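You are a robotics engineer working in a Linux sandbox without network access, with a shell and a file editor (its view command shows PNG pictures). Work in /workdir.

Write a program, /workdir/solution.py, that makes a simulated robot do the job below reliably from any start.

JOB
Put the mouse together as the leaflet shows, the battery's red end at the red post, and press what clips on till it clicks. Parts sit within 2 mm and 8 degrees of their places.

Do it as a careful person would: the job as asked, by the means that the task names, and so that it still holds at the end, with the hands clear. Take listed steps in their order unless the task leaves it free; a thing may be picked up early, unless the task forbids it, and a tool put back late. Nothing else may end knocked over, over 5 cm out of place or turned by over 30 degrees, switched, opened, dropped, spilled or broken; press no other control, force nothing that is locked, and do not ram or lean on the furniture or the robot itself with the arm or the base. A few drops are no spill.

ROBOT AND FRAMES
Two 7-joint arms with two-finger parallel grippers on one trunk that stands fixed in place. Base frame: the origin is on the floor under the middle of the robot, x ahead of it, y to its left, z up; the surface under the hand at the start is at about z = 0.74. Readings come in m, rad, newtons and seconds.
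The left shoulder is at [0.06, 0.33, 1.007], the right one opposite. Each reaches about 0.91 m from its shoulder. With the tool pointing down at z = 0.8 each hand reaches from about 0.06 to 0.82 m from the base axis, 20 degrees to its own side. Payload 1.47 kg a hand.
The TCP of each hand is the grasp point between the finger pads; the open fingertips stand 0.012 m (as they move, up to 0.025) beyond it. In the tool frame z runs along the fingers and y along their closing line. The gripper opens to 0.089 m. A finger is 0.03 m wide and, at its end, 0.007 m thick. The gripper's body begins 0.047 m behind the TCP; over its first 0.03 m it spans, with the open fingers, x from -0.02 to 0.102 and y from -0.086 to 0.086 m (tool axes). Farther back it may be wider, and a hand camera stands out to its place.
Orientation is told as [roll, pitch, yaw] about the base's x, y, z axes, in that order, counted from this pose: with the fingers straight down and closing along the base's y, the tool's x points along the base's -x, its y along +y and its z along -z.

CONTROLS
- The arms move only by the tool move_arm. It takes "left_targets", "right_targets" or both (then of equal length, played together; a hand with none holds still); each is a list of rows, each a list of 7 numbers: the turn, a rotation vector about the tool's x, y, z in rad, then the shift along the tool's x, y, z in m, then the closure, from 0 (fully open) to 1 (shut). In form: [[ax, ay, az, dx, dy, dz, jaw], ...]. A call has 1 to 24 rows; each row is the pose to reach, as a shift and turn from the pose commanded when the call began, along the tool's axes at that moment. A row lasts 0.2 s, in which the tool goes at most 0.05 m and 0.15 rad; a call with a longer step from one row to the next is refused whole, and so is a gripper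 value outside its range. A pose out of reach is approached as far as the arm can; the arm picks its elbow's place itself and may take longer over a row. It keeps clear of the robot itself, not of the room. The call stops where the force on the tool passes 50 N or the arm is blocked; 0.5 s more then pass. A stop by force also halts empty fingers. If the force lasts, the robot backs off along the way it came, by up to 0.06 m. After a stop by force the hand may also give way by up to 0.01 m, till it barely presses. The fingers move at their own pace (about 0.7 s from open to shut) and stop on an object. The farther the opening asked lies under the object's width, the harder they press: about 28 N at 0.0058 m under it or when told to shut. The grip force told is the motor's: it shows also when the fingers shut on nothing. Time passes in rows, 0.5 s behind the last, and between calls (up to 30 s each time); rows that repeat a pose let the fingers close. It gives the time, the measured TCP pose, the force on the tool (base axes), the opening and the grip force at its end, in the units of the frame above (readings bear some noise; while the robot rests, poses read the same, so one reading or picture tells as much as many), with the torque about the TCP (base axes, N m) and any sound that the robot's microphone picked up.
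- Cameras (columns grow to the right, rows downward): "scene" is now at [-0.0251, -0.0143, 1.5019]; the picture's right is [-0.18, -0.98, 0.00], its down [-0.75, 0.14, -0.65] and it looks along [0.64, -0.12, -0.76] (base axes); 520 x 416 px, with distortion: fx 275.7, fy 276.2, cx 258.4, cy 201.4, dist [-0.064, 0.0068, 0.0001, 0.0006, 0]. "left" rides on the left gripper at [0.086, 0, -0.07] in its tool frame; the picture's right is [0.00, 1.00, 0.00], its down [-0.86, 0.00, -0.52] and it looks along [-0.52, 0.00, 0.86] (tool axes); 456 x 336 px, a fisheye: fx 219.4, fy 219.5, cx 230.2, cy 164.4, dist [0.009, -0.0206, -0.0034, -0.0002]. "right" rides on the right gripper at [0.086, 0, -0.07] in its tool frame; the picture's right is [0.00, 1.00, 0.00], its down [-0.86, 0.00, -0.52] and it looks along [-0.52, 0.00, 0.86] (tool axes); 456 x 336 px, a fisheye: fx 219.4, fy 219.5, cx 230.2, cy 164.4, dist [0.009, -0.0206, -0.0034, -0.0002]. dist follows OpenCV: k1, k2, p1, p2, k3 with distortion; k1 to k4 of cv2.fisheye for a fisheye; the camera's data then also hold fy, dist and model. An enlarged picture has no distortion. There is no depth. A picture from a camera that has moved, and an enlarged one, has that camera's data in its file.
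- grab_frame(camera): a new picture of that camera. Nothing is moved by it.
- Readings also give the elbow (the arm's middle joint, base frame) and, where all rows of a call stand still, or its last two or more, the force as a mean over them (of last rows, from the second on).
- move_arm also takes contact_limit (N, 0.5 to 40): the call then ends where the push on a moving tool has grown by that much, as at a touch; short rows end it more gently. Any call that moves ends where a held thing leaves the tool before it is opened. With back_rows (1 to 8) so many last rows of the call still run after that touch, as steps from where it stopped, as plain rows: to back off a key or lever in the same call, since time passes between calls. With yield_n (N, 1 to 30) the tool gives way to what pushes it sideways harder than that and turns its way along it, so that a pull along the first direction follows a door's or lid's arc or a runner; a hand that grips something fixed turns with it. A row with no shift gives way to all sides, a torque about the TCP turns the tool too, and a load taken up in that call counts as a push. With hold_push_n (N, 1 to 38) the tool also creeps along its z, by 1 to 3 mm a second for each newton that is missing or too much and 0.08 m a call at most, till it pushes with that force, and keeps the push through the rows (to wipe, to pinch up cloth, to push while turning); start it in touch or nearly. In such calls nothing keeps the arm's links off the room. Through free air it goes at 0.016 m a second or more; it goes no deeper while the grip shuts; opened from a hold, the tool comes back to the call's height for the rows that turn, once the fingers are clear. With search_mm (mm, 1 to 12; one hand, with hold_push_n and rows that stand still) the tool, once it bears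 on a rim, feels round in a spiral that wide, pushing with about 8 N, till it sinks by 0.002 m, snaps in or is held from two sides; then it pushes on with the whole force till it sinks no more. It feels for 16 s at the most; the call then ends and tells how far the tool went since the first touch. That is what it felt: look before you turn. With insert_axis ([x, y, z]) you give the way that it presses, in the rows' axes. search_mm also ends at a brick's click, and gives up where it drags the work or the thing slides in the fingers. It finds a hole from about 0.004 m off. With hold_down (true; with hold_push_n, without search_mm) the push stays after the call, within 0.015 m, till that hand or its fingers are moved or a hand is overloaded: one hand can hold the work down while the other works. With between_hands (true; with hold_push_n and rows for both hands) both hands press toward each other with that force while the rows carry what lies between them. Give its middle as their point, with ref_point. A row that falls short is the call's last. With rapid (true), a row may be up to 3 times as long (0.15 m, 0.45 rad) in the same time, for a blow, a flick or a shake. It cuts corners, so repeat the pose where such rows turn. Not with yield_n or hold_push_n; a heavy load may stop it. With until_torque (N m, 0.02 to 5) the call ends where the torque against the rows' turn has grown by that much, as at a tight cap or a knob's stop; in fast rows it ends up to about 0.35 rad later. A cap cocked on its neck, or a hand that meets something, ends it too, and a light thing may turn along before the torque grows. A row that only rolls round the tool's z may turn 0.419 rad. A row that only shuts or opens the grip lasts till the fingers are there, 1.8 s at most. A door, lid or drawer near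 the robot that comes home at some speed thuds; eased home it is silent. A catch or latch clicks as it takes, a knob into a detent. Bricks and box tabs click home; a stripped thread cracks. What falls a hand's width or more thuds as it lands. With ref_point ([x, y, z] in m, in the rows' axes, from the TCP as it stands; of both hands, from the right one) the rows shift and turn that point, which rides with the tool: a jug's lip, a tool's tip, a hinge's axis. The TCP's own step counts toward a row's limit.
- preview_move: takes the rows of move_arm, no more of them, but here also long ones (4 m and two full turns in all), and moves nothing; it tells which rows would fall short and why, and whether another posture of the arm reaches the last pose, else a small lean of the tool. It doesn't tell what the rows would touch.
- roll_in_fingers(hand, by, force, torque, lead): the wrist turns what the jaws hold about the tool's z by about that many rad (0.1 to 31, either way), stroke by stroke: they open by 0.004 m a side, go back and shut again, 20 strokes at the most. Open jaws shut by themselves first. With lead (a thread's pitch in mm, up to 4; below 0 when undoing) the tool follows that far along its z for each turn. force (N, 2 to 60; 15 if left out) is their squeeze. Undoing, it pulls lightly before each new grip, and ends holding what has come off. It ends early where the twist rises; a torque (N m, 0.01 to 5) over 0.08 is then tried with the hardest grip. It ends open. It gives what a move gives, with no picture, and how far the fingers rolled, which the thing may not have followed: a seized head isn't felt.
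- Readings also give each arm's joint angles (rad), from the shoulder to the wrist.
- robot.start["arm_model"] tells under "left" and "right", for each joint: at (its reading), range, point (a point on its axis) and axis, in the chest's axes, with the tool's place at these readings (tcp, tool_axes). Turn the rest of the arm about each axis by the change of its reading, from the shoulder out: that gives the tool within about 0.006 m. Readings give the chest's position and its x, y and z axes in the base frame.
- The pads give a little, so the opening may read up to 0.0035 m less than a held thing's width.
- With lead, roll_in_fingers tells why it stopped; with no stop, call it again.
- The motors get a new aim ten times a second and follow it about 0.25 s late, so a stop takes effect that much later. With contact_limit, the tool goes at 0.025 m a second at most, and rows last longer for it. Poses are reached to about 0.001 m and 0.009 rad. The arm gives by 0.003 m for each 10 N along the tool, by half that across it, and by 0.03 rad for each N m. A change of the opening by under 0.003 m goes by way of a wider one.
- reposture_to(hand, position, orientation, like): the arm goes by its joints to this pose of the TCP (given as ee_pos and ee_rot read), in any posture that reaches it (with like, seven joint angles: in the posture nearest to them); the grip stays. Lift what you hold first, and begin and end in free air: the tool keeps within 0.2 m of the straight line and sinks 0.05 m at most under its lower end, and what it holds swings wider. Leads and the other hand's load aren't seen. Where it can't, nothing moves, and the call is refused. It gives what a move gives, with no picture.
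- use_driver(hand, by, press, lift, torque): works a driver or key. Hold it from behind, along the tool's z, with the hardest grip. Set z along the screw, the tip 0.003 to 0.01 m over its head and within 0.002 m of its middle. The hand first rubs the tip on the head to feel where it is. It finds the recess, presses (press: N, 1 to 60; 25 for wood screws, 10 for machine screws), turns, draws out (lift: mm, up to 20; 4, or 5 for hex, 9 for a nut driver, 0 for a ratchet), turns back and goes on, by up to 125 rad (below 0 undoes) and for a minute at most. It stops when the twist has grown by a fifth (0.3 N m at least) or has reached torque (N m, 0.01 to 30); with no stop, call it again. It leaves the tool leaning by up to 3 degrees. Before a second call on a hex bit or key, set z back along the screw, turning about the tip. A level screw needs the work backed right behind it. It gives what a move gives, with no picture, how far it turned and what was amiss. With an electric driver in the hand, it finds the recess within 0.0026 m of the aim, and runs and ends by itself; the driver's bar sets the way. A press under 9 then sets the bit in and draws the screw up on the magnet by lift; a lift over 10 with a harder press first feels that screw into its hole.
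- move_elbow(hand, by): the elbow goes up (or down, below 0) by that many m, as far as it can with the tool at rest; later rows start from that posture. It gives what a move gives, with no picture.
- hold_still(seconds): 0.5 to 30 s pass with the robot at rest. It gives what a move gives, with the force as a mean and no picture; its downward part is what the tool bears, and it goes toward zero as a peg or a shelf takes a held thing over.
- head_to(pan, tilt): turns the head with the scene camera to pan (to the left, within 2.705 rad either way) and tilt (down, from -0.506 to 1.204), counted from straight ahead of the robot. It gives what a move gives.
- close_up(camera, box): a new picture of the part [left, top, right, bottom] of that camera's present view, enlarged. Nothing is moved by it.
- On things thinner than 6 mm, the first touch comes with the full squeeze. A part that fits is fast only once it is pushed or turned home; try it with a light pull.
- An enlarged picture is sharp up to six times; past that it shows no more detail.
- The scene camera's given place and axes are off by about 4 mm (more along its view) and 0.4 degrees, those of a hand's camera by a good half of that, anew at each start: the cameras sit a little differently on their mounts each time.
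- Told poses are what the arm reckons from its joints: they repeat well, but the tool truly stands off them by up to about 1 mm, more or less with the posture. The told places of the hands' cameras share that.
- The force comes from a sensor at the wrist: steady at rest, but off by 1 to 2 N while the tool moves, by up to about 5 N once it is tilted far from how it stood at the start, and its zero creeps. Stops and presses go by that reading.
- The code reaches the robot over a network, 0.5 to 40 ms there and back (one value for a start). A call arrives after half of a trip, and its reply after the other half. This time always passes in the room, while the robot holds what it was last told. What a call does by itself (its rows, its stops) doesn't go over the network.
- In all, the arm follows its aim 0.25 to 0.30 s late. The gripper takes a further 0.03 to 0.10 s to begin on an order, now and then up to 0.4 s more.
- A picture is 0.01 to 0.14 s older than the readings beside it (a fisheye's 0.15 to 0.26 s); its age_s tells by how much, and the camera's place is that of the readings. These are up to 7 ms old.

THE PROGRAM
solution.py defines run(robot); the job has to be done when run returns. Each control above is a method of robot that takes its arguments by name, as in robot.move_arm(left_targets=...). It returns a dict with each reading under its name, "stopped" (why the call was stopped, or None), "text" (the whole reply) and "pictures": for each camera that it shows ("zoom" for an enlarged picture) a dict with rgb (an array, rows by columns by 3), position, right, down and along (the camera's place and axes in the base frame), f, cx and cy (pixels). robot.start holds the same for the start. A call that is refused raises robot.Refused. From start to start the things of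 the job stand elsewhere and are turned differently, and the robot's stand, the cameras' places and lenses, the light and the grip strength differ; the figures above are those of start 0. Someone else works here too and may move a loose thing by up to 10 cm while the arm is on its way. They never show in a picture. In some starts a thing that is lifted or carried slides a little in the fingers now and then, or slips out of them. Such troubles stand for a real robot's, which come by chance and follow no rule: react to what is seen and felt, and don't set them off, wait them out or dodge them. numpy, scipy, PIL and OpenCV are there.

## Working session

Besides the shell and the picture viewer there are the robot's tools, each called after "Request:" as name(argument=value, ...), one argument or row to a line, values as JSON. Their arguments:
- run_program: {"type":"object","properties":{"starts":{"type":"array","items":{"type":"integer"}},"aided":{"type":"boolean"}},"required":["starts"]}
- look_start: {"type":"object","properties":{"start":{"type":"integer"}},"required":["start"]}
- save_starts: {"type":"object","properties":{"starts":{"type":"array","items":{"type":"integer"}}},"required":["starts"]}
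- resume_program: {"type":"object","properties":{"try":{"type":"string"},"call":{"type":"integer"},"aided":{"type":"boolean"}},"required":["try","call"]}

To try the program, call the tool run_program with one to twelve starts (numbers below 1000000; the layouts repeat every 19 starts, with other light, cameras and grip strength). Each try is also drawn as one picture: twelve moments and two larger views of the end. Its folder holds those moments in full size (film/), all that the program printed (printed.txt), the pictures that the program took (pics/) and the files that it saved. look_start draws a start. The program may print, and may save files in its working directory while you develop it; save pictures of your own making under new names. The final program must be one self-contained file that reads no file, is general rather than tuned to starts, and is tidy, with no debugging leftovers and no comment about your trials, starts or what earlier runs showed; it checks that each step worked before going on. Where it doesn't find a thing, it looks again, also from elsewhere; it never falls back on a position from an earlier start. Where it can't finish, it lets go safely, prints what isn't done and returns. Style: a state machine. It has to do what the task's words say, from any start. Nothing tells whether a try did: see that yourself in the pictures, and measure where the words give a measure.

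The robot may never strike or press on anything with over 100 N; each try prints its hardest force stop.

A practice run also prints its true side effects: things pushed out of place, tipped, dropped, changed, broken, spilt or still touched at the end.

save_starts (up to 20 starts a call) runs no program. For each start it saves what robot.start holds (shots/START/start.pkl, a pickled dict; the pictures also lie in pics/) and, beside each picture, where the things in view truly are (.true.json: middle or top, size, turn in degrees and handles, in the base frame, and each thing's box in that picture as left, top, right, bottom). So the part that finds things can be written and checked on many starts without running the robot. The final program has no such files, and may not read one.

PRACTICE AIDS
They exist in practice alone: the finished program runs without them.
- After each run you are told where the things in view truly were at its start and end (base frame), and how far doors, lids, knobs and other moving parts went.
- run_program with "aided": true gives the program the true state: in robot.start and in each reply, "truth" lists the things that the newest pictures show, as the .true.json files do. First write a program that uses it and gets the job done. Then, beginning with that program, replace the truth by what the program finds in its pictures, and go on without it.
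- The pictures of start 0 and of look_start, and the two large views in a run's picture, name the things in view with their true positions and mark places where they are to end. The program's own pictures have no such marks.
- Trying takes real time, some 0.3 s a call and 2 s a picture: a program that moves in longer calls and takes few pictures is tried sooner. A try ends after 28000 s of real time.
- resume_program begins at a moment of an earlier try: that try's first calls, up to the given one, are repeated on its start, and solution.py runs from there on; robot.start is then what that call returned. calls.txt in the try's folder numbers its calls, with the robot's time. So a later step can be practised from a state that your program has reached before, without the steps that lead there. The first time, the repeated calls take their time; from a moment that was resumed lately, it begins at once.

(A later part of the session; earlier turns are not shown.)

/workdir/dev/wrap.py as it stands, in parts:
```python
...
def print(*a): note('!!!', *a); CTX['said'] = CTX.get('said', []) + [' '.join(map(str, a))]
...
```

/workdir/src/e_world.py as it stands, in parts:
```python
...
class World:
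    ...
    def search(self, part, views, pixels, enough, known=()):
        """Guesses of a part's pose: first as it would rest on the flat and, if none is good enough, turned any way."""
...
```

Request:
run_program(
  starts=[131,116,117,137,136,120],
  aided=true,
)

```text
start 131: the program ran to its end; ended at 1455 s after 965 calls; force stops 0; side effects: none; picture: runs/046_start131/film.png
truly, at the start (base frame, m): blue receiver middle [0.537, 0.078, 0.759], turned -105.0 degrees; brass weight middle [0.64, 0.272, 0.759], turned -173.0 degrees; brass weight middle [0.507, 0.126, 0.759], turned 119.0 degrees; yellow lens middle [0.734, -0.018, 0.758], turned 174.0 degrees; mouse circuit board middle [0.572, 0.132, 0.767], turned -90.0 degrees; mouse battery middle [0.754, 0.254, 0.758], turned -50.0 degrees; white speed button middle [0.769, -0.285, 0.763], turned 27.0 degrees; pink button cover middle [0.623, -0.263, 0.761], turned 170.0 degrees; grey button cover middle [0.526, -0.053, 0.761], turned 96.0 degrees; pink palm shell middle [0.666, -0.124, 0.768], turned -105.0 degrees; green project board middle [0.637, 0.002, 0.753], turned -90.0 degrees; black mouse base middle [0.667, 0.002, 0.761], turned -90.0 degrees; blue t-shirt middle [0.569, 0.464, 0.773], its own corners (two of the hem, then the upper outer ends) [[0.689, 0.427, 0.746], [0.576, 0.526, 0.746], [0.557, 0.5, 0.745], [0.613, 0.389, 0.745]], the middle of its top edge [0.505, 0.488, 0.749], 20% lying open; cream basket middle [0.582, 0.47, 0.77], turned -90.0 degrees; green t-shirt middle [0.57, -0.472, 0.773], its own corners (two of the hem, then the upper outer ends) [[0.689, -0.509, 0.746], [0.577, -0.41, 0.746], [0.557, -0.436, 0.745], [0.613, -0.547, 0.745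]], the middle of its top edge [0.505, -0.448, 0.749], 20% lying open
truly, at the end (base frame, m): blue receiver middle [0.537, 0.078, 0.759], turned -105.0 degrees; brass weight middle [0.64, 0.272, 0.759], turned -173.0 degrees; brass weight middle [0.507, 0.126, 0.759], turned 119.0 degrees; yellow lens middle [0.734, -0.018, 0.758], turned 174.0 degrees; mouse circuit board middle [0.572, 0.132, 0.767], turned -90.0 degrees; grey scroll wheel middle [0.732, -0.123, 0.764], turned -90.0 degrees; mouse battery middle [0.754, 0.254, 0.758], turned -50.0 degrees; red microswitch middle [0.653, 0.094, 0.756], turned 114.0 degrees; white speed button middle [0.769, -0.285, 0.763], turned 27.0 degrees; pink button cover middle [0.554, -0.142, 0.764], turned -123.0 degrees; grey button cover middle [0.629, -0.035, 0.755], turned -57.0 degrees; pink palm shell middle [0.666, -0.124, 0.768], turned -105.0 degrees; black mouse base middle [0.667, 0.002, 0.761], turned -90.0 degrees; green project board middle [0.637, 0.002, 0.753], turned -90.0 degrees; mouse leaflet middle [0.932, 0.002, 0.873], turned -90.0 degrees; blue t-shirt middle [0.569, 0.464, 0.773], its own corners (two of the hem, then the upper outer ends) [[0.689, 0.427, 0.746], [0.576, 0.526, 0.746], [0.557, 0.5, 0.745], [0.613, 0.389, 0.745]], the middle of its top edge [0.505, 0.488, 0.749], 20% lying open
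' in CTX else m.run(state)
                  ~~~~~~~~~^^^
  File "solution.py", line 2618, in experiment
    if not cache[k][1][g]: note('no pinch'); n += 5 - (n - 1) % 6; cache['none'] = cache.get('none', 0) + 1; assert cache['none'] < 12; continue
                                                                                                                    ^^^^^^^^^^^^^^^^^^
AssertionError

0

start 116: the program ran to its end; ended at 2294 s after 1531 calls; force stops 0; side effects: none; picture: runs/046_start116/film.png
truly, at the start (base frame, m): blue receiver middle [0.635, -0.209, 0.759], turned 41.0 degrees; brass weight middle [0.48, -0.034, 0.746], turned -89.0 degrees; brass weight middle [0.515, 0.014, 0.759], turned 176.0 degrees; yellow lens middle [0.621, 0.15, 0.758], turned -93.0 degrees; mouse circuit board middle [0.572, 0.032, 0.767], turned -90.0 degrees; mouse battery middle [0.775, 0.189, 0.758], turned 35.0 degrees; white speed button middle [0.718, 0.054, 0.763], turned 156.0 degrees; pink button cover middle [0.756, -0.13, 0.761], turned 127.0 degrees; grey button cover middle [0.622, -0.254, 0.761], turned 16.0 degrees; pink palm shell middle [0.745, -0.323, 0.768], turned -132.0 degrees; blue t-shirt middle [0.569, 0.364, 0.773], its own corners (two of the hem, then the upper outer ends) [[0.689, 0.327, 0.746], [0.576, 0.426, 0.746], [0.557, 0.4, 0.745], [0.613, 0.289, 0.745]], the middle of its top edge [0.505, 0.388, 0.749], 20% lying open; cream basket middle [0.582, 0.37, 0.77], turned -90.0 degrees; green project board middle [0.637, -0.098, 0.753], turned -90.0 degrees; black mouse base middle [0.667, -0.098, 0.761], turned -90.0 degrees
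truly, at the end (base frame, m): blue receiver middle [0.635, -0.209, 0.759], turned 41.0 degrees; brass weight middle [0.48, -0.034, 0.746], turned -89.0 degrees; brass weight middle [0.515, 0.014, 0.759], turned 176.0 degrees; mouse circuit board middle [0.572, 0.032, 0.767], turned -90.0 degrees; grey scroll wheel middle [0.732, -0.223, 0.764], turned -90.0 degrees; mouse battery middle [0.775, 0.189, 0.758], turned 35.0 degrees; red microswitch middle [0.515, -0.094, 0.756], turned 124.0 degrees; white speed button middle [0.718, 0.054, 0.763], turned 156.0 degrees; pink button cover middle [0.718, -0.181, 0.761], turned 115.0 degrees; grey button cover middle [0.515, -0.193, 0.761], turned 17.0 degrees; pink palm shell middle [0.745, -0.323, 0.768], turned -132.0 degrees; green project board middle [0.637, -0.098, 0.753], turned -90.0 degrees; black mouse base middle [0.667, -0.098, 0.761], turned -90.0 degrees; blue t-shirt middle [0.569, 0.364, 0.773], its own corners (two of the hem, then the upper outer ends) [[0.689, 0.327, 0.746], [0.576, 0.426, 0.746], [0.557, 0.4, 0.745], [0.613, 0.289, 0.745]], the middle of its top edge [0.505, 0.388, 0.749], 20% lying open; cream basket middle [0.582, 0.37, 0.77], turned -90.0 degrees; mouse leaflet middle [0.905, -0.166, 0.873], turned -91.0 degrees
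0

start 117: the program ran to its end; ended at 611 s after 390 calls; force stops 0; side effects: ms cover grey is still touched; picture: runs/046_start117/film.png
truly, at the start (base frame, m): brass weight middle [0.562, 0.175, 0.759], turned -164.0 degrees; mouse circuit board middle [0.572, 0.132, 0.767], turned -90.0 degrees; mouse battery middle [0.664, 0.104, 0.758], turned 147.0 degrees; white speed button middle [0.471, 0.133, 0.747], turned -91.0 degrees; pink button cover middle [0.553, -0.078, 0.761], turned 43.0 degrees; grey button cover middle [0.773, 0.078, 0.76], turned -37.0 degrees; pink palm shell middle [0.76, -0.249, 0.768], turned -8.0 degrees; green project board middle [0.637, 0.002, 0.753], turned -90.0 degrees; black mouse base middle [0.667, 0.002, 0.761], turned -90.0 degrees; blue t-shirt middle [0.569, 0.464, 0.773], its own corners (two of the hem, then the upper outer ends) [[0.689, 0.427, 0.746], [0.576, 0.526, 0.746], [0.557, 0.5, 0.745], [0.613, 0.389, 0.745]], the middle of its top edge [0.505, 0.488, 0.749], 20% lying open; cream basket middle [0.582, 0.47, 0.77], turned -90.0 degrees; green t-shirt middle [0.57, -0.472, 0.773], its own corners (two of the hem, then the upper outer ends) [[0.689, -0.509, 0.746], [0.577, -0.41, 0.746], [0.557, -0.436, 0.745], [0.613, -0.547, 0.745]], the middle of its top edge [0.505, -0.448, 0.749], 20% lying open
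truly, at the end (base frame, m): brass weight middle [0.562, 0.175, 0.759], turned -164.0 degrees; yellow lens middle [0.762, 0.179, 0.758], turned -158.0 degrees; mouse circuit board middle [0.572, 0.132, 0.767], turned -90.0 degrees; mouse battery middle [0.664, 0.104, 0.758], turned 147.0 degrees; white speed button middle [0.471, 0.133, 0.747], turned -91.0 degrees; pink button cover middle [0.555, -0.076, 0.761], turned 43.0 degrees; grey button cover middle [0.768, 0.076, 0.777], turned -37.0 degrees; pink palm shell middle [0.76, -0.249, 0.768], turned -8.0 degrees; black mouse base middle [0.667, 0.002, 0.761], turned -90.0 degrees; green project board middle [0.637, 0.002, 0.753], turned -90.0 degrees; mouse leaflet middle [0.923, -0.051, 0.873], turned -91.0 degrees; blue t-shirt middle [0.569, 0.464, 0.773], its own corners (two of the hem, then the upper outer ends) [[0.689, 0.427, 0.746], [0.576, 0.526, 0.746], [0.557, 0.5, 0.745], [0.613, 0.389, 0.745]], the middle of its top edge [0.505, 0.488, 0.749], 20% lying open; cream basket middle [0.582, 0.47, 0.77], turned -90.0 degrees
.) if clipped else self.put_back()
                                            ~~~~~~~~~~~~~^^
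  File "solution.py", line 2114, in put_back
    arm.go(moved(source @ self.load.held, 10 * EZ), stride=8)
    ~~~~~~^^^^^^^^^^^^^^^^^^^^^^^^^^^^^^^^^^^^^^^^^^^^^^^^^^^
  File "solution.py", line 699, in go
    raise Failure(f'{self.side} arm: {reason}')
<run_path>.Failure: right arm: the arm fell short

0

start 137: the program ran to its end; ended at 2126 s after 1373 calls; force stops 0; side effects: none; picture: runs/046_start137/film.png
truly, at the start (base frame, m): blue receiver middle [0.53, 0.078, 0.748], turned -168.0 degrees; brass weight middle [0.765, 0.145, 0.759], turned -151.0 degrees; brass weight middle [0.651, 0.103, 0.759], turned -30.0 degrees; yellow lens middle [0.679, 0.217, 0.758], turned 37.0 degrees; mouse circuit board middle [0.622, 0.182, 0.767], turned -90.0 degrees; mouse battery middle [0.74, 0.327, 0.758], turned -9.0 degrees; red microswitch middle [0.652, 0.294, 0.756], turned 94.0 degrees; white speed button middle [0.588, -0.024, 0.763], turned -23.0 degrees; pink button cover middle [0.666, -0.211, 0.761], turned 57.0 degrees; grey button cover middle [0.722, -0.036, 0.761], turned 54.0 degrees; pink palm shell middle [0.518, 0.188, 0.764], turned 133.0 degrees; green project board middle [0.687, 0.052, 0.753], turned -90.0 degrees; black mouse base middle [0.717, 0.052, 0.761], turned -90.0 degrees; green t-shirt middle [0.62, -0.422, 0.773], its own corners (two of the hem, then the upper outer ends) [[0.739, -0.459, 0.746], [0.627, -0.36, 0.746], [0.607, -0.386, 0.745], [0.663, -0.497, 0.745]], the middle of its top edge [0.555, -0.398, 0.749], 20% lying open; blue t-shirt middle [0.619, 0.514, 0.773], its own corners (two of the hem, then the upper outer ends) [[0.739, 0.477, 0.746], [0.626, 0.576, 0.746], [0.607, 0.55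, 0.745], [0.663, 0.439, 0.745]], the middle of its top edge [0.555, 0.538, 0.749], 20% lying open; yellow basket middle [0.632, -0.416, 0.77], turned -90.0 degrees
truly, at the end (base frame, m): blue receiver middle [0.53, 0.078, 0.748], turned -168.0 degrees; brass weight middle [0.765, 0.145, 0.759], turned -151.0 degrees; brass weight middle [0.651, 0.103, 0.759], turned -30.0 degrees; yellow lens middle [0.679, 0.217, 0.758], turned 37.0 degrees; mouse circuit board middle [0.622, 0.182, 0.767], turned -90.0 degrees; grey scroll wheel middle [0.782, -0.073, 0.764], turned -90.0 degrees; mouse battery middle [0.74, 0.327, 0.758], turned -9.0 degrees; white speed button middle [0.588, -0.024, 0.763], turned -23.0 degrees; pink button cover middle [0.629, -0.105, 0.764], turned 72.0 degrees; grey button cover middle [0.703, 0.001, 0.768], turned -145.0 degrees; pink palm shell middle [0.518, 0.188, 0.764], turned 134.0 degrees; green project board middle [0.687, 0.052, 0.753], turned -90.0 degrees; black mouse base middle [0.717, 0.052, 0.761], turned -90.0 degrees; green t-shirt middle [0.62, -0.422, 0.773], its own corners (two of the hem, then the upper outer ends) [[0.739, -0.459, 0.746], [0.627, -0.36, 0.746], [0.607, -0.386, 0.745], [0.663, -0.497, 0.745]], the middle of its top edge [0.555, -0.398, 0.749], 20% lying open; yellow basket middle [0.632, -0.416, 0.77], turned -90.0 degrees; blue t-shirt middle [0.619, 0.514, 0.773], its own corners (two of the hem, then the upper outer ends) [[0.739, 0.477, 0.746], [0.626, 0.576, 0.746], [0.607, 0.55, 0.745], [0.663, 0.439, 0.745]], the middle of its top edge [0.555, 0.538, 0.749], 20% lying open
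' in CTX else m.run(state)
                  ~~~~~~~~~^^^
  File "solution.py", line 2618, in experiment
    if not cache[k][1][g]: note('no pinch'); n += 5 - (n - 1) % 6; cache['none'] = cache.get('none', 0) + 1; assert cache['none'] < 12; continue
                                                                                                                    ^^^^^^^^^^^^^^^^^^
AssertionError

0

start 136: the program ran to its end; ended at 2415 s after 1621 calls; force stops 0; side effects: none; picture: runs/046_start136/film.png
truly, at the start (base frame, m): brass weight middle [0.562, 0.175, 0.759], turned -164.0 degrees; mouse circuit board middle [0.572, 0.132, 0.767], turned -90.0 degrees; mouse battery middle [0.664, 0.104, 0.758], turned 147.0 degrees; white speed button middle [0.471, 0.133, 0.747], turned -91.0 degrees; pink button cover middle [0.553, -0.078, 0.761], turned 43.0 degrees; grey button cover middle [0.773, 0.078, 0.76], turned -37.0 degrees; pink palm shell middle [0.76, -0.249, 0.768], turned -8.0 degrees; green project board middle [0.637, 0.002, 0.753], turned -90.0 degrees; blue t-shirt middle [0.569, 0.464, 0.773], its own corners (two of the hem, then the upper outer ends) [[0.689, 0.427, 0.746], [0.576, 0.526, 0.746], [0.557, 0.5, 0.745], [0.613, 0.389, 0.745]], the middle of its top edge [0.505, 0.488, 0.749], 20% lying open; black mouse base middle [0.667, 0.002, 0.761], turned -90.0 degrees; green t-shirt middle [0.57, -0.472, 0.773], its own corners (two of the hem, then the upper outer ends) [[0.689, -0.509, 0.746], [0.577, -0.41, 0.746], [0.557, -0.436, 0.745], [0.613, -0.547, 0.745]], the middle of its top edge [0.505, -0.448, 0.749], 20% lying open
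truly, at the end (base frame, m): brass weight middle [0.791, -0.08, 0.746], turned 91.0 degrees; brass weight middle [0.562, 0.175, 0.759], turned -164.0 degrees; yellow lens middle [0.762, 0.179, 0.758], turned -158.0 degrees; mouse circuit board middle [0.572, 0.132, 0.767], turned -90.0 degrees; mouse battery middle [0.664, 0.104, 0.758], turned 147.0 degrees; red microswitch middle [0.589, 0.069, 0.756], turned 178.0 degrees; red microswitch middle [0.472, -0.003, 0.745], turned -72.0 degrees; white speed button middle [0.471, 0.133, 0.747], turned -91.0 degrees; pink button cover middle [0.551, -0.079, 0.761], turned 37.0 degrees; grey button cover middle [0.573, -0.006, 0.764], turned 66.0 degrees; pink palm shell middle [0.76, -0.249, 0.768], turned -8.0 degrees; green project board middle [0.637, 0.002, 0.753], turned -90.0 degrees; black mouse base middle [0.667, 0.002, 0.761], turned -90.0 degrees; blue t-shirt middle [0.569, 0.464, 0.773], its own corners (two of the hem, then the upper outer ends) [[0.689, 0.427, 0.746], [0.576, 0.526, 0.746], [0.557, 0.5, 0.745], [0.613, 0.389, 0.745]], the middle of its top edge [0.505, 0.488, 0.749], 20% lying open; cream basket middle [0.582, 0.47, 0.77], turned -90.0 degrees; mouse leaflet middle [0.923, -0.051, 0.873], turned -91.0 degrees
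0

start 120: the program ran to its end; ended at 2510 s after 1680 calls; force stops 0; side effects: none; picture: runs/046_start120/film.png
truly, at the start (base frame, m): brass weight middle [0.544, 0.013, 0.759], turned 170.0 degrees; yellow lens middle [0.584, 0.078, 0.758], turned 116.0 degrees; mouse circuit board middle [0.572, 0.132, 0.767], turned -90.0 degrees; mouse battery middle [0.676, 0.199, 0.758], turned 16.0 degrees; white speed button middle [0.472, -0.047, 0.747], turned 89.0 degrees; pink button cover middle [0.739, -0.293, 0.76], turned -16.0 degrees; grey button cover middle [0.593, -0.212, 0.761], turned 12.0 degrees; pink palm shell middle [0.521, -0.16, 0.768], turned 28.0 degrees; green project board middle [0.637, 0.002, 0.753], turned -90.0 degrees; black mouse base middle [0.667, 0.002, 0.761], turned -90.0 degrees; blue t-shirt middle [0.569, 0.464, 0.773], its own corners (two of the hem, then the upper outer ends) [[0.689, 0.427, 0.746], [0.576, 0.526, 0.746], [0.557, 0.5, 0.745], [0.613, 0.389, 0.745]], the middle of its top edge [0.505, 0.488, 0.749], 20% lying open; cream basket middle [0.582, 0.47, 0.77], turned -90.0 degrees; green t-shirt middle [0.57, -0.472, 0.773], its own corners (two of the hem, then the upper outer ends) [[0.689, -0.509, 0.746], [0.577, -0.41, 0.746], [0.557, -0.436, 0.745], [0.613, -0.547, 0.745]], the middle of its top edge [0.505, -0.448, 0.749], 20% lying open
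truly, at the end (base frame, m): blue receiver middle [0.614, -0.173, 0.759], turned 137.0 degrees; brass weight middle [0.691, 0.085, 0.759], turned -28.0 degrees; brass weight middle [0.544, 0.013, 0.759], turned 170.0 degrees; yellow lens middle [0.584, 0.078, 0.758], turned 116.0 degrees; mouse circuit board middle [0.572, 0.132, 0.767], turned -90.0 degrees; grey scroll wheel middle [0.732, -0.123, 0.764], turned -90.0 degrees; mouse battery middle [0.676, 0.199, 0.758], turned 16.0 degrees; red microswitch middle [0.57, -0.016, 0.756], turned 138.0 degrees; white speed button middle [0.472, -0.047, 0.747], turned 89.0 degrees; pink button cover middle [0.744, -0.296, 0.76], turned -16.0 degrees; grey button cover middle [0.594, -0.213, 0.761], turned 15.0 degrees; pink palm shell middle [0.521, -0.16, 0.768], turned 28.0 degrees; yellow basket middle [0.582, -0.466, 0.77], turned -90.0 degrees; green t-shirt middle [0.57, -0.472, 0.773], its own corners (two of the hem, then the upper outer ends) [[0.689, -0.509, 0.746], [0.577, -0.41, 0.746], [0.557, -0.436, 0.745], [0.613, -0.547, 0.745]], the middle of its top edge [0.505, -0.448, 0.749], 20% lying open; black mouse base middle [0.667, 0.002, 0.761], turned -90.0 degrees; blue t-shirt middle [0.569, 0.464, 0.773], its own corners (two of the hem, then the upper outer ends) [[0.689, 0.427, 0.746], [0.576, 0.526, 0.746], [0.557, 0.5, 0.745], [0.613, 0.389, 0.745]], the middle of its top edge [0.505, 0.488, 0.749], 20% lying open
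0
```

```bash
cd /workdir && python - <<'E'
import glob,re,collections
C=collections.defaultdict(str); F=collections.defaultdict(list)
for f in sorted(glob.glob('runs/046*/notes.txt')):
    row=[]
    for l in open(f):
        m=re.search(r'TRIAL (\d+) ([\d.]+) (\d) (\w+) (.*)',l)
        if m:
            C[m[3],m[2]]+=m[4][0]; row.append(f'{m[1][1]}{"LT"[int(m[3])]}{m[2]}{m[4][0]}')
            x=re.search(r'force ([\d.]+)',m[5]); x and F[m[2]].append(float(x[1]))
            if m[4]!='ok' and 'left the tool' not in m[5] and 'stopped in row' not in m[5]: print('   ',f[14:17],m[1],m[2],m[3],m[4],m[5][:70])
    print(f[5:-10],' '.join(row))
for k in sorted(C): print(k,C[k].count('o'),len(C[k]),C[k])
print({k:(min(v),max(v)) for k,v in F.items()})
E
tail -22 runs/046_start117/notes.txt | sed -e 's/^\[ *[0-9]*\] *//' -e 's/  */ /g' | cut -c1-170 | grep -v "File\|~~\|\^^"; grep -n "TRIAL\|recover\|located" runs/046_start117/notes.txt | tail -4 | cut -c1-200; grep -h "fell short" runs/0[34]*/notes.txt | sed 's/.*!!! //' | cut -d: -f1 | sort | uniq -c
```

```text
    116 11 1.4 0 carry the grey cover has slipped out of the fingers r>rim[-0.1  0.4 -0.9] c1
046_start116 0L2.6c 0L1.4o 0L2.6o 0L2.0o 0L2.0t 0L1.4t 1T2.6o 1T1.4o 1T2.0o 1L2.6t 1L2.0t 1L1.4c 0L2.0t 0L1.4o 0L2.6o 0L2.6t 0L1.4o 0L2.0o 1L2.6t 1T2.6o 1T2.0o 1L2.0o 1L1.4o 1T1.4o 0L2.0t 0L1.4o 0L2.6o 0L2.0o 0L2.6c 0L1.4o 1T2.6o 1T2.0o
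046_start117 0L1.4o 0T1.4o 0T2.0o 0L2.0o 0T2.6o 0L2.6t 1T2.6o
046_start120 0T2.0o 0L1.4o 0L2.0o 0T1.4o 0L2.6o 0T2.6o 1T1.4o 1T2.6o 1L1.4o 1L2.6o 1L2.0o 1T2.0o 0L1.4o 0L2.6o 0T1.4o 0T2.0o 0T2.6o 0L2.0o 1T2.6o 1L1.4o 1T1.4o 1T2.0o 1L2.6o 1L2.0o 0T1.4o 0L2.0o 0L1.4o 0L2.6o 0T2.0o 0T2.6o
    131 10 1.4 0 carry the pink cover has slipped out of the fingers r>rim[-0.1 -0.4 -0.9] c1
    131 10 1.4 0 take the fingers shut to 49.9 mm on the pink cover, not to 50.5 m r>rim[-0.
046_start131 0L1.4c 0L2.0o 0L2.6t 0T2.0c 0T1.4o 1T2.6t 1L2.0t 1T2.0c 1L1.4o 1T1.4o 1L2.6c 0T2.6c 0L1.4t 1L2.0o 1T2.6o
    136 11 2.0 1 carry the grey cover has slipped out of the fingers r>mat[-0.1  1.  -0.2] c2
046_start136 0L2.6o 0L2.0o 0L1.4o 0T1.4o 0T2.6o 0T2.0o 1T1.4o 1T2.0c 0L2.0o 0T2.6o 0L1.4o 0L1.4o 0T1.4o 0T2.0o 0T2.6o 0L2.6o 0L2.0o 0T1.4o 0L2.6o 0T2.0o 0L1.4o 0T2.6o 0L1.4o 0T1.4o 0L2.6o 0L2.0o 0T2.0c
    137 11 1.4 0 carry the grey cover has slipped out of the fingers r>rim[-0.1  0.4 -0.9] c1
    137 11 1.4 1 carry the grey cover has slipped out of the fingers r>rim[-0. -0. -1.] c18.9
    137 11 2.0 1 carry the grey cover has slipped out of the fingers r>rim[-0. -0. -1.] c18.9
046_start137 0T1.4o 0T2.0o 1L2.0o 1T2.6o 1L1.4o 1T2.6o 1T1.4o 1L2.0o 1L2.6o 1T2.0o 1T2.0o 1L2.0o 1T1.4o 1T2.6c 1T2.6o 1T2.6o 1T2.6c 1L1.4c 1L2.0o 1T1.4o 1T1.4c 1L2.6o 1T2.0c
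('0', '1.4') 19 24 otcooooooooooocotooooooc
('0', '2.0') 20 25 otttootooooooootooooooooo
('0', '2.6') 14 22 cotottoctoooootcoooooo
('1', '1.4') 19 20 oooooooooooooooooooc
('1', '2.0') 15 20 oooooooooccocoocoooc
('1', '2.6') 19 23 ooooooooootcooooooocooc
{'1.4': (0.4, 3.0), '2.6': (2.4, 5.6), '2.0': (1.0, 3.5)}
 CTX['m'] = m; CTX['do'](m) if 'do' in CTX else m.run(state)
 except Failure as f: note('recover failed', f); m.recover()
 try: nxt = f(m)
 self.hands.clear(self.pilot.out, self.clipped)
 return self.release(1.) if clipped else self.put_back()
 arm.go(moved(source @ self.load.held, 10 * EZ), stride=8)
 raise Failure(f'{self.side} arm: {reason}')
<run_path>.Failure: right arm: the arm fell short
end, cpu 58 {'n': 45, 'off': 126, 'y': -454}
66:    try: m.recover()
71:  File "solution.py", line 2411, in recover
91:    except Failure as f: note('recover failed', f); m.recover()
96:  File "solution.py", line 2411, in recover
      2 <run_path>.Failure
      1 [ 535] recover failed right arm
      1 clip_again
      1 give_up
      2 place
      2 press
     13 recover
      3 take
```

```bash
cd /workdir && grep -c "fell short" runs/0[34]*/notes.txt | grep -v ":0"; sed -n 58,66p runs/046_start117/notes.txt | cut -c1-170; tail -14 runs/046_start117/calls.txt | tr '\n' ';'; echo; grep -B6 -A3 "fell short" runs/043_start112/notes.txt | cut -c1-150; cat runs/042_start105/printed.txt | cut -c1-100; sed -n 1,35p src/c_arm.py
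```

```text
runs/031_start23/notes.txt:3
runs/031_start32/notes.txt:15
runs/035_start33/notes.txt:1
runs/035_start35/notes.txt:1
runs/043_start112/notes.txt:1
runs/045_start131/notes.txt:1
runs/046_start117/notes.txt:3
    m.hands.carry(t.target, t.site); stage = 'ok'; raise Failure('open %.1f force %.1f' % (o, f))
                                                   ^^^^^^^^^^^^^^^^^^^^^^^^^^^^^^^^^^^^^^^^^^^^^^
<run_path>.Failure: open 49.1 force 2.5

During handling of the above exception, another exception occurred:

Traceback (most recent call last):
  File "solution.py", line 2624, in experiment
    try: m.recover()
377 591.1 s close_up;378 592.7 s hold_still;379 594.0 s move_arm;380 596.1 s move_arm;381 597.9 s move_arm;382 599.7 s move_arm;383 601.8 s move_arm;384 603.4 s move_arm;385 604.6 s move_arm;386 606.2 s hold_still;387 607.7 s move_arm;388 608.5 s move_arm;389 610.1 s move_arm;390 611.2 s move_arm;
[ 582]       review receiver 2.2 0.3 1
[ 583]       review weight 1.2 0.6 1
[ 583] === step 4 lens call 409
[ 597]   located lens {2: 5.5} [20.09 66.96  0.  ] e[-0. -0. 84.] gap 0.00
[ 599]   plan l>SEAT c9.0 w9.9 lean 10/10 gaps [3.0, 1.0] lift 0
[ 605]     sight 4 take lens score 6.5 shift [ 0.2  -0.09  0.05] turn [-0.01  0.01  0.07] open 15.6
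[ 606] !!! take: left arm: the arm fell short
[ 623]   located lens {2: 4.5} [20.13 66.99  0.  ] e[ 0. -0. 84.] gap 0.00
[ 626]   plan l>SEAT c9.0 w9.9 lean 20/20 gaps [3.0, 0.7] lift 0
[ 634]     sight 4 take lens score 5.0 shift [ 0.02 -0.13  0.02] turn [-0.02 -0.   -0.04] open 15.6
carry: the pink cover has slipped out of the fingers
carry: right arm: stopped in row 6 (right hand): the held thing left the tool; the commanded pose is
take: left arm: stopped in row 2 (left hand): the held thing left the tool; the commanded pose is no
carry: left arm: stopped in row 2 (left hand): the held thing left the tool; the commanded pose is n
place: left arm: stopped in row 6 (left hand): the held thing left the tool; the commanded pose is n
place: right arm: the arm fell short
take: right arm: stopped in row 2 (right hand): the held thing left the tool; the commanded pose is 
The mouse is put together.


# ---------------------------------------------------------------- arms

FULL_OPENING = 88.7
PARKING = (370., 400., 1000.)
MOUNT = frame(rot(EY * -31.14 * DEG) @ rot(EZ * 90 * DEG), (85.67, 0, -70.29))
FINGERS_DOWN = np.diag([1., -1., -1.])
WRIST_BEHIND, WRIST_OFFSET, STRETCH = 247., 76., 648.
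EASY_JOINTS = [-3, -3, -3, -3, -2, 0.3, -2.75], [3, 3, 3, 3, 2, 3, 2.75]
PAD_HALF, PAD_SETBACK, PAD_LENGTH = 15., 2., 36.
FINGER = Mesh([prism(oblong(14.8, 19, y=-19.8, corner=2.7), -2.1, 0, pose=ON_EDGE),
               prism(oblong(16, 20.65, y=-20.35, corner=3.3), -7.1, -2.1, pose=ON_EDGE),
               block(-7.5, 7.5, 7.1, 14.3, -60, -10, UNSEEN)])


class Failure(Exception):
    """A step did not work; the state machine decides what to do about it."""


def tip_of(opening):
    """How far the fingertips stand beyond the TCP."""
    return np.sqrt(55 ** 2 - (opening / 2 - 9) ** 2) - 29.7


def both_sides(boxes):
    """Boxes given as (half length in x, from y, to y, from z, to z) and their mirror images, as pairs of corners."""
    return np.array([[(-x, min(side * y0, side * y1), z0), (x, max(side * y0, side * y1), z1)]
                     for x, y0, y1, z0, z1 in boxes for side in (1, -1)])


def finger_boxes(narrow, wide):
    """The room that the fingers' plates and ribs take while they move between two openings."""
    tip, inner, outer = tip_of(np.clip(18, narrow, wide)), narrow / 2, wide / 2
    return both_sides([(15, inner, outer + 7.1, tip - 42, tip), (15.7, inner + 2, outer + 7.1, tip - 42, tip - 0.7),
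```

```bash
cd /workdir && ls && ls dev src && wc -l src/*.py
```

```text
__pycache__
dev
pics
runs
shots
solution.py
src
start0
tools_truth.py
dev:
an7.py
an_furn.py
base.pkl
baseyaw.py
build.sh
canvas.py
cred.py
downs.py
e1.py
e10.py
e11.py
e12.py
e13.py
e14.py
e2.py
e20.py
e21.py
e3.py
e4.py
e5.py
e6.py
e7.py
e8.py
e9.py
fails.sh
final_042.py
fit_base.py
fit_cover.py
fit_misc.py
fit_parts.py
fit_shell.py
fit_station.py
fit_station2.py
geom_old.py
go.sh
grey.pkl
grey2.pkl
grips.py
lib.py
lm.py
ls.py
mk.sh
mont.py
ov.py
palm.pkl
pink.pkl
pink2.pkl
plain.py
rect.py
rev.py
scene.pkl
seq.py
snap.py
src_042
step.sh
sub.py
survey0.pkl
t0.py
t1.py
t10.py
t11.py
t12.py
t13.py
t14.py
t15.py
t16.py
t17.py
t18.py
t2.py
t20.py
t21.py
t22.py
t23.py
t24.py
t25.py
t26.py
t3.py
t4.py
t5.py
t6.py
t7.py
t8.py
t9.py
takes.py
vis0.py
wrap.py
x_squeeze.py
xlib.py

src:
a_geometry.py
b_models.py
c_arm.py
d_vision.py
e_world.py
f_looking.py
g_planner.py
h_hands.py
i_job.py
j_run.py
   252 src/a_geometry.py
   235 src/b_models.py
   255 src/c_arm.py
   296 src/d_vision.py
   287 src/e_world.py
   349 src/f_looking.py
   302 src/g_planner.py
   186 src/h_hands.py
   266 src/i_job.py
     4 src/j_run.py
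  2432 total
```

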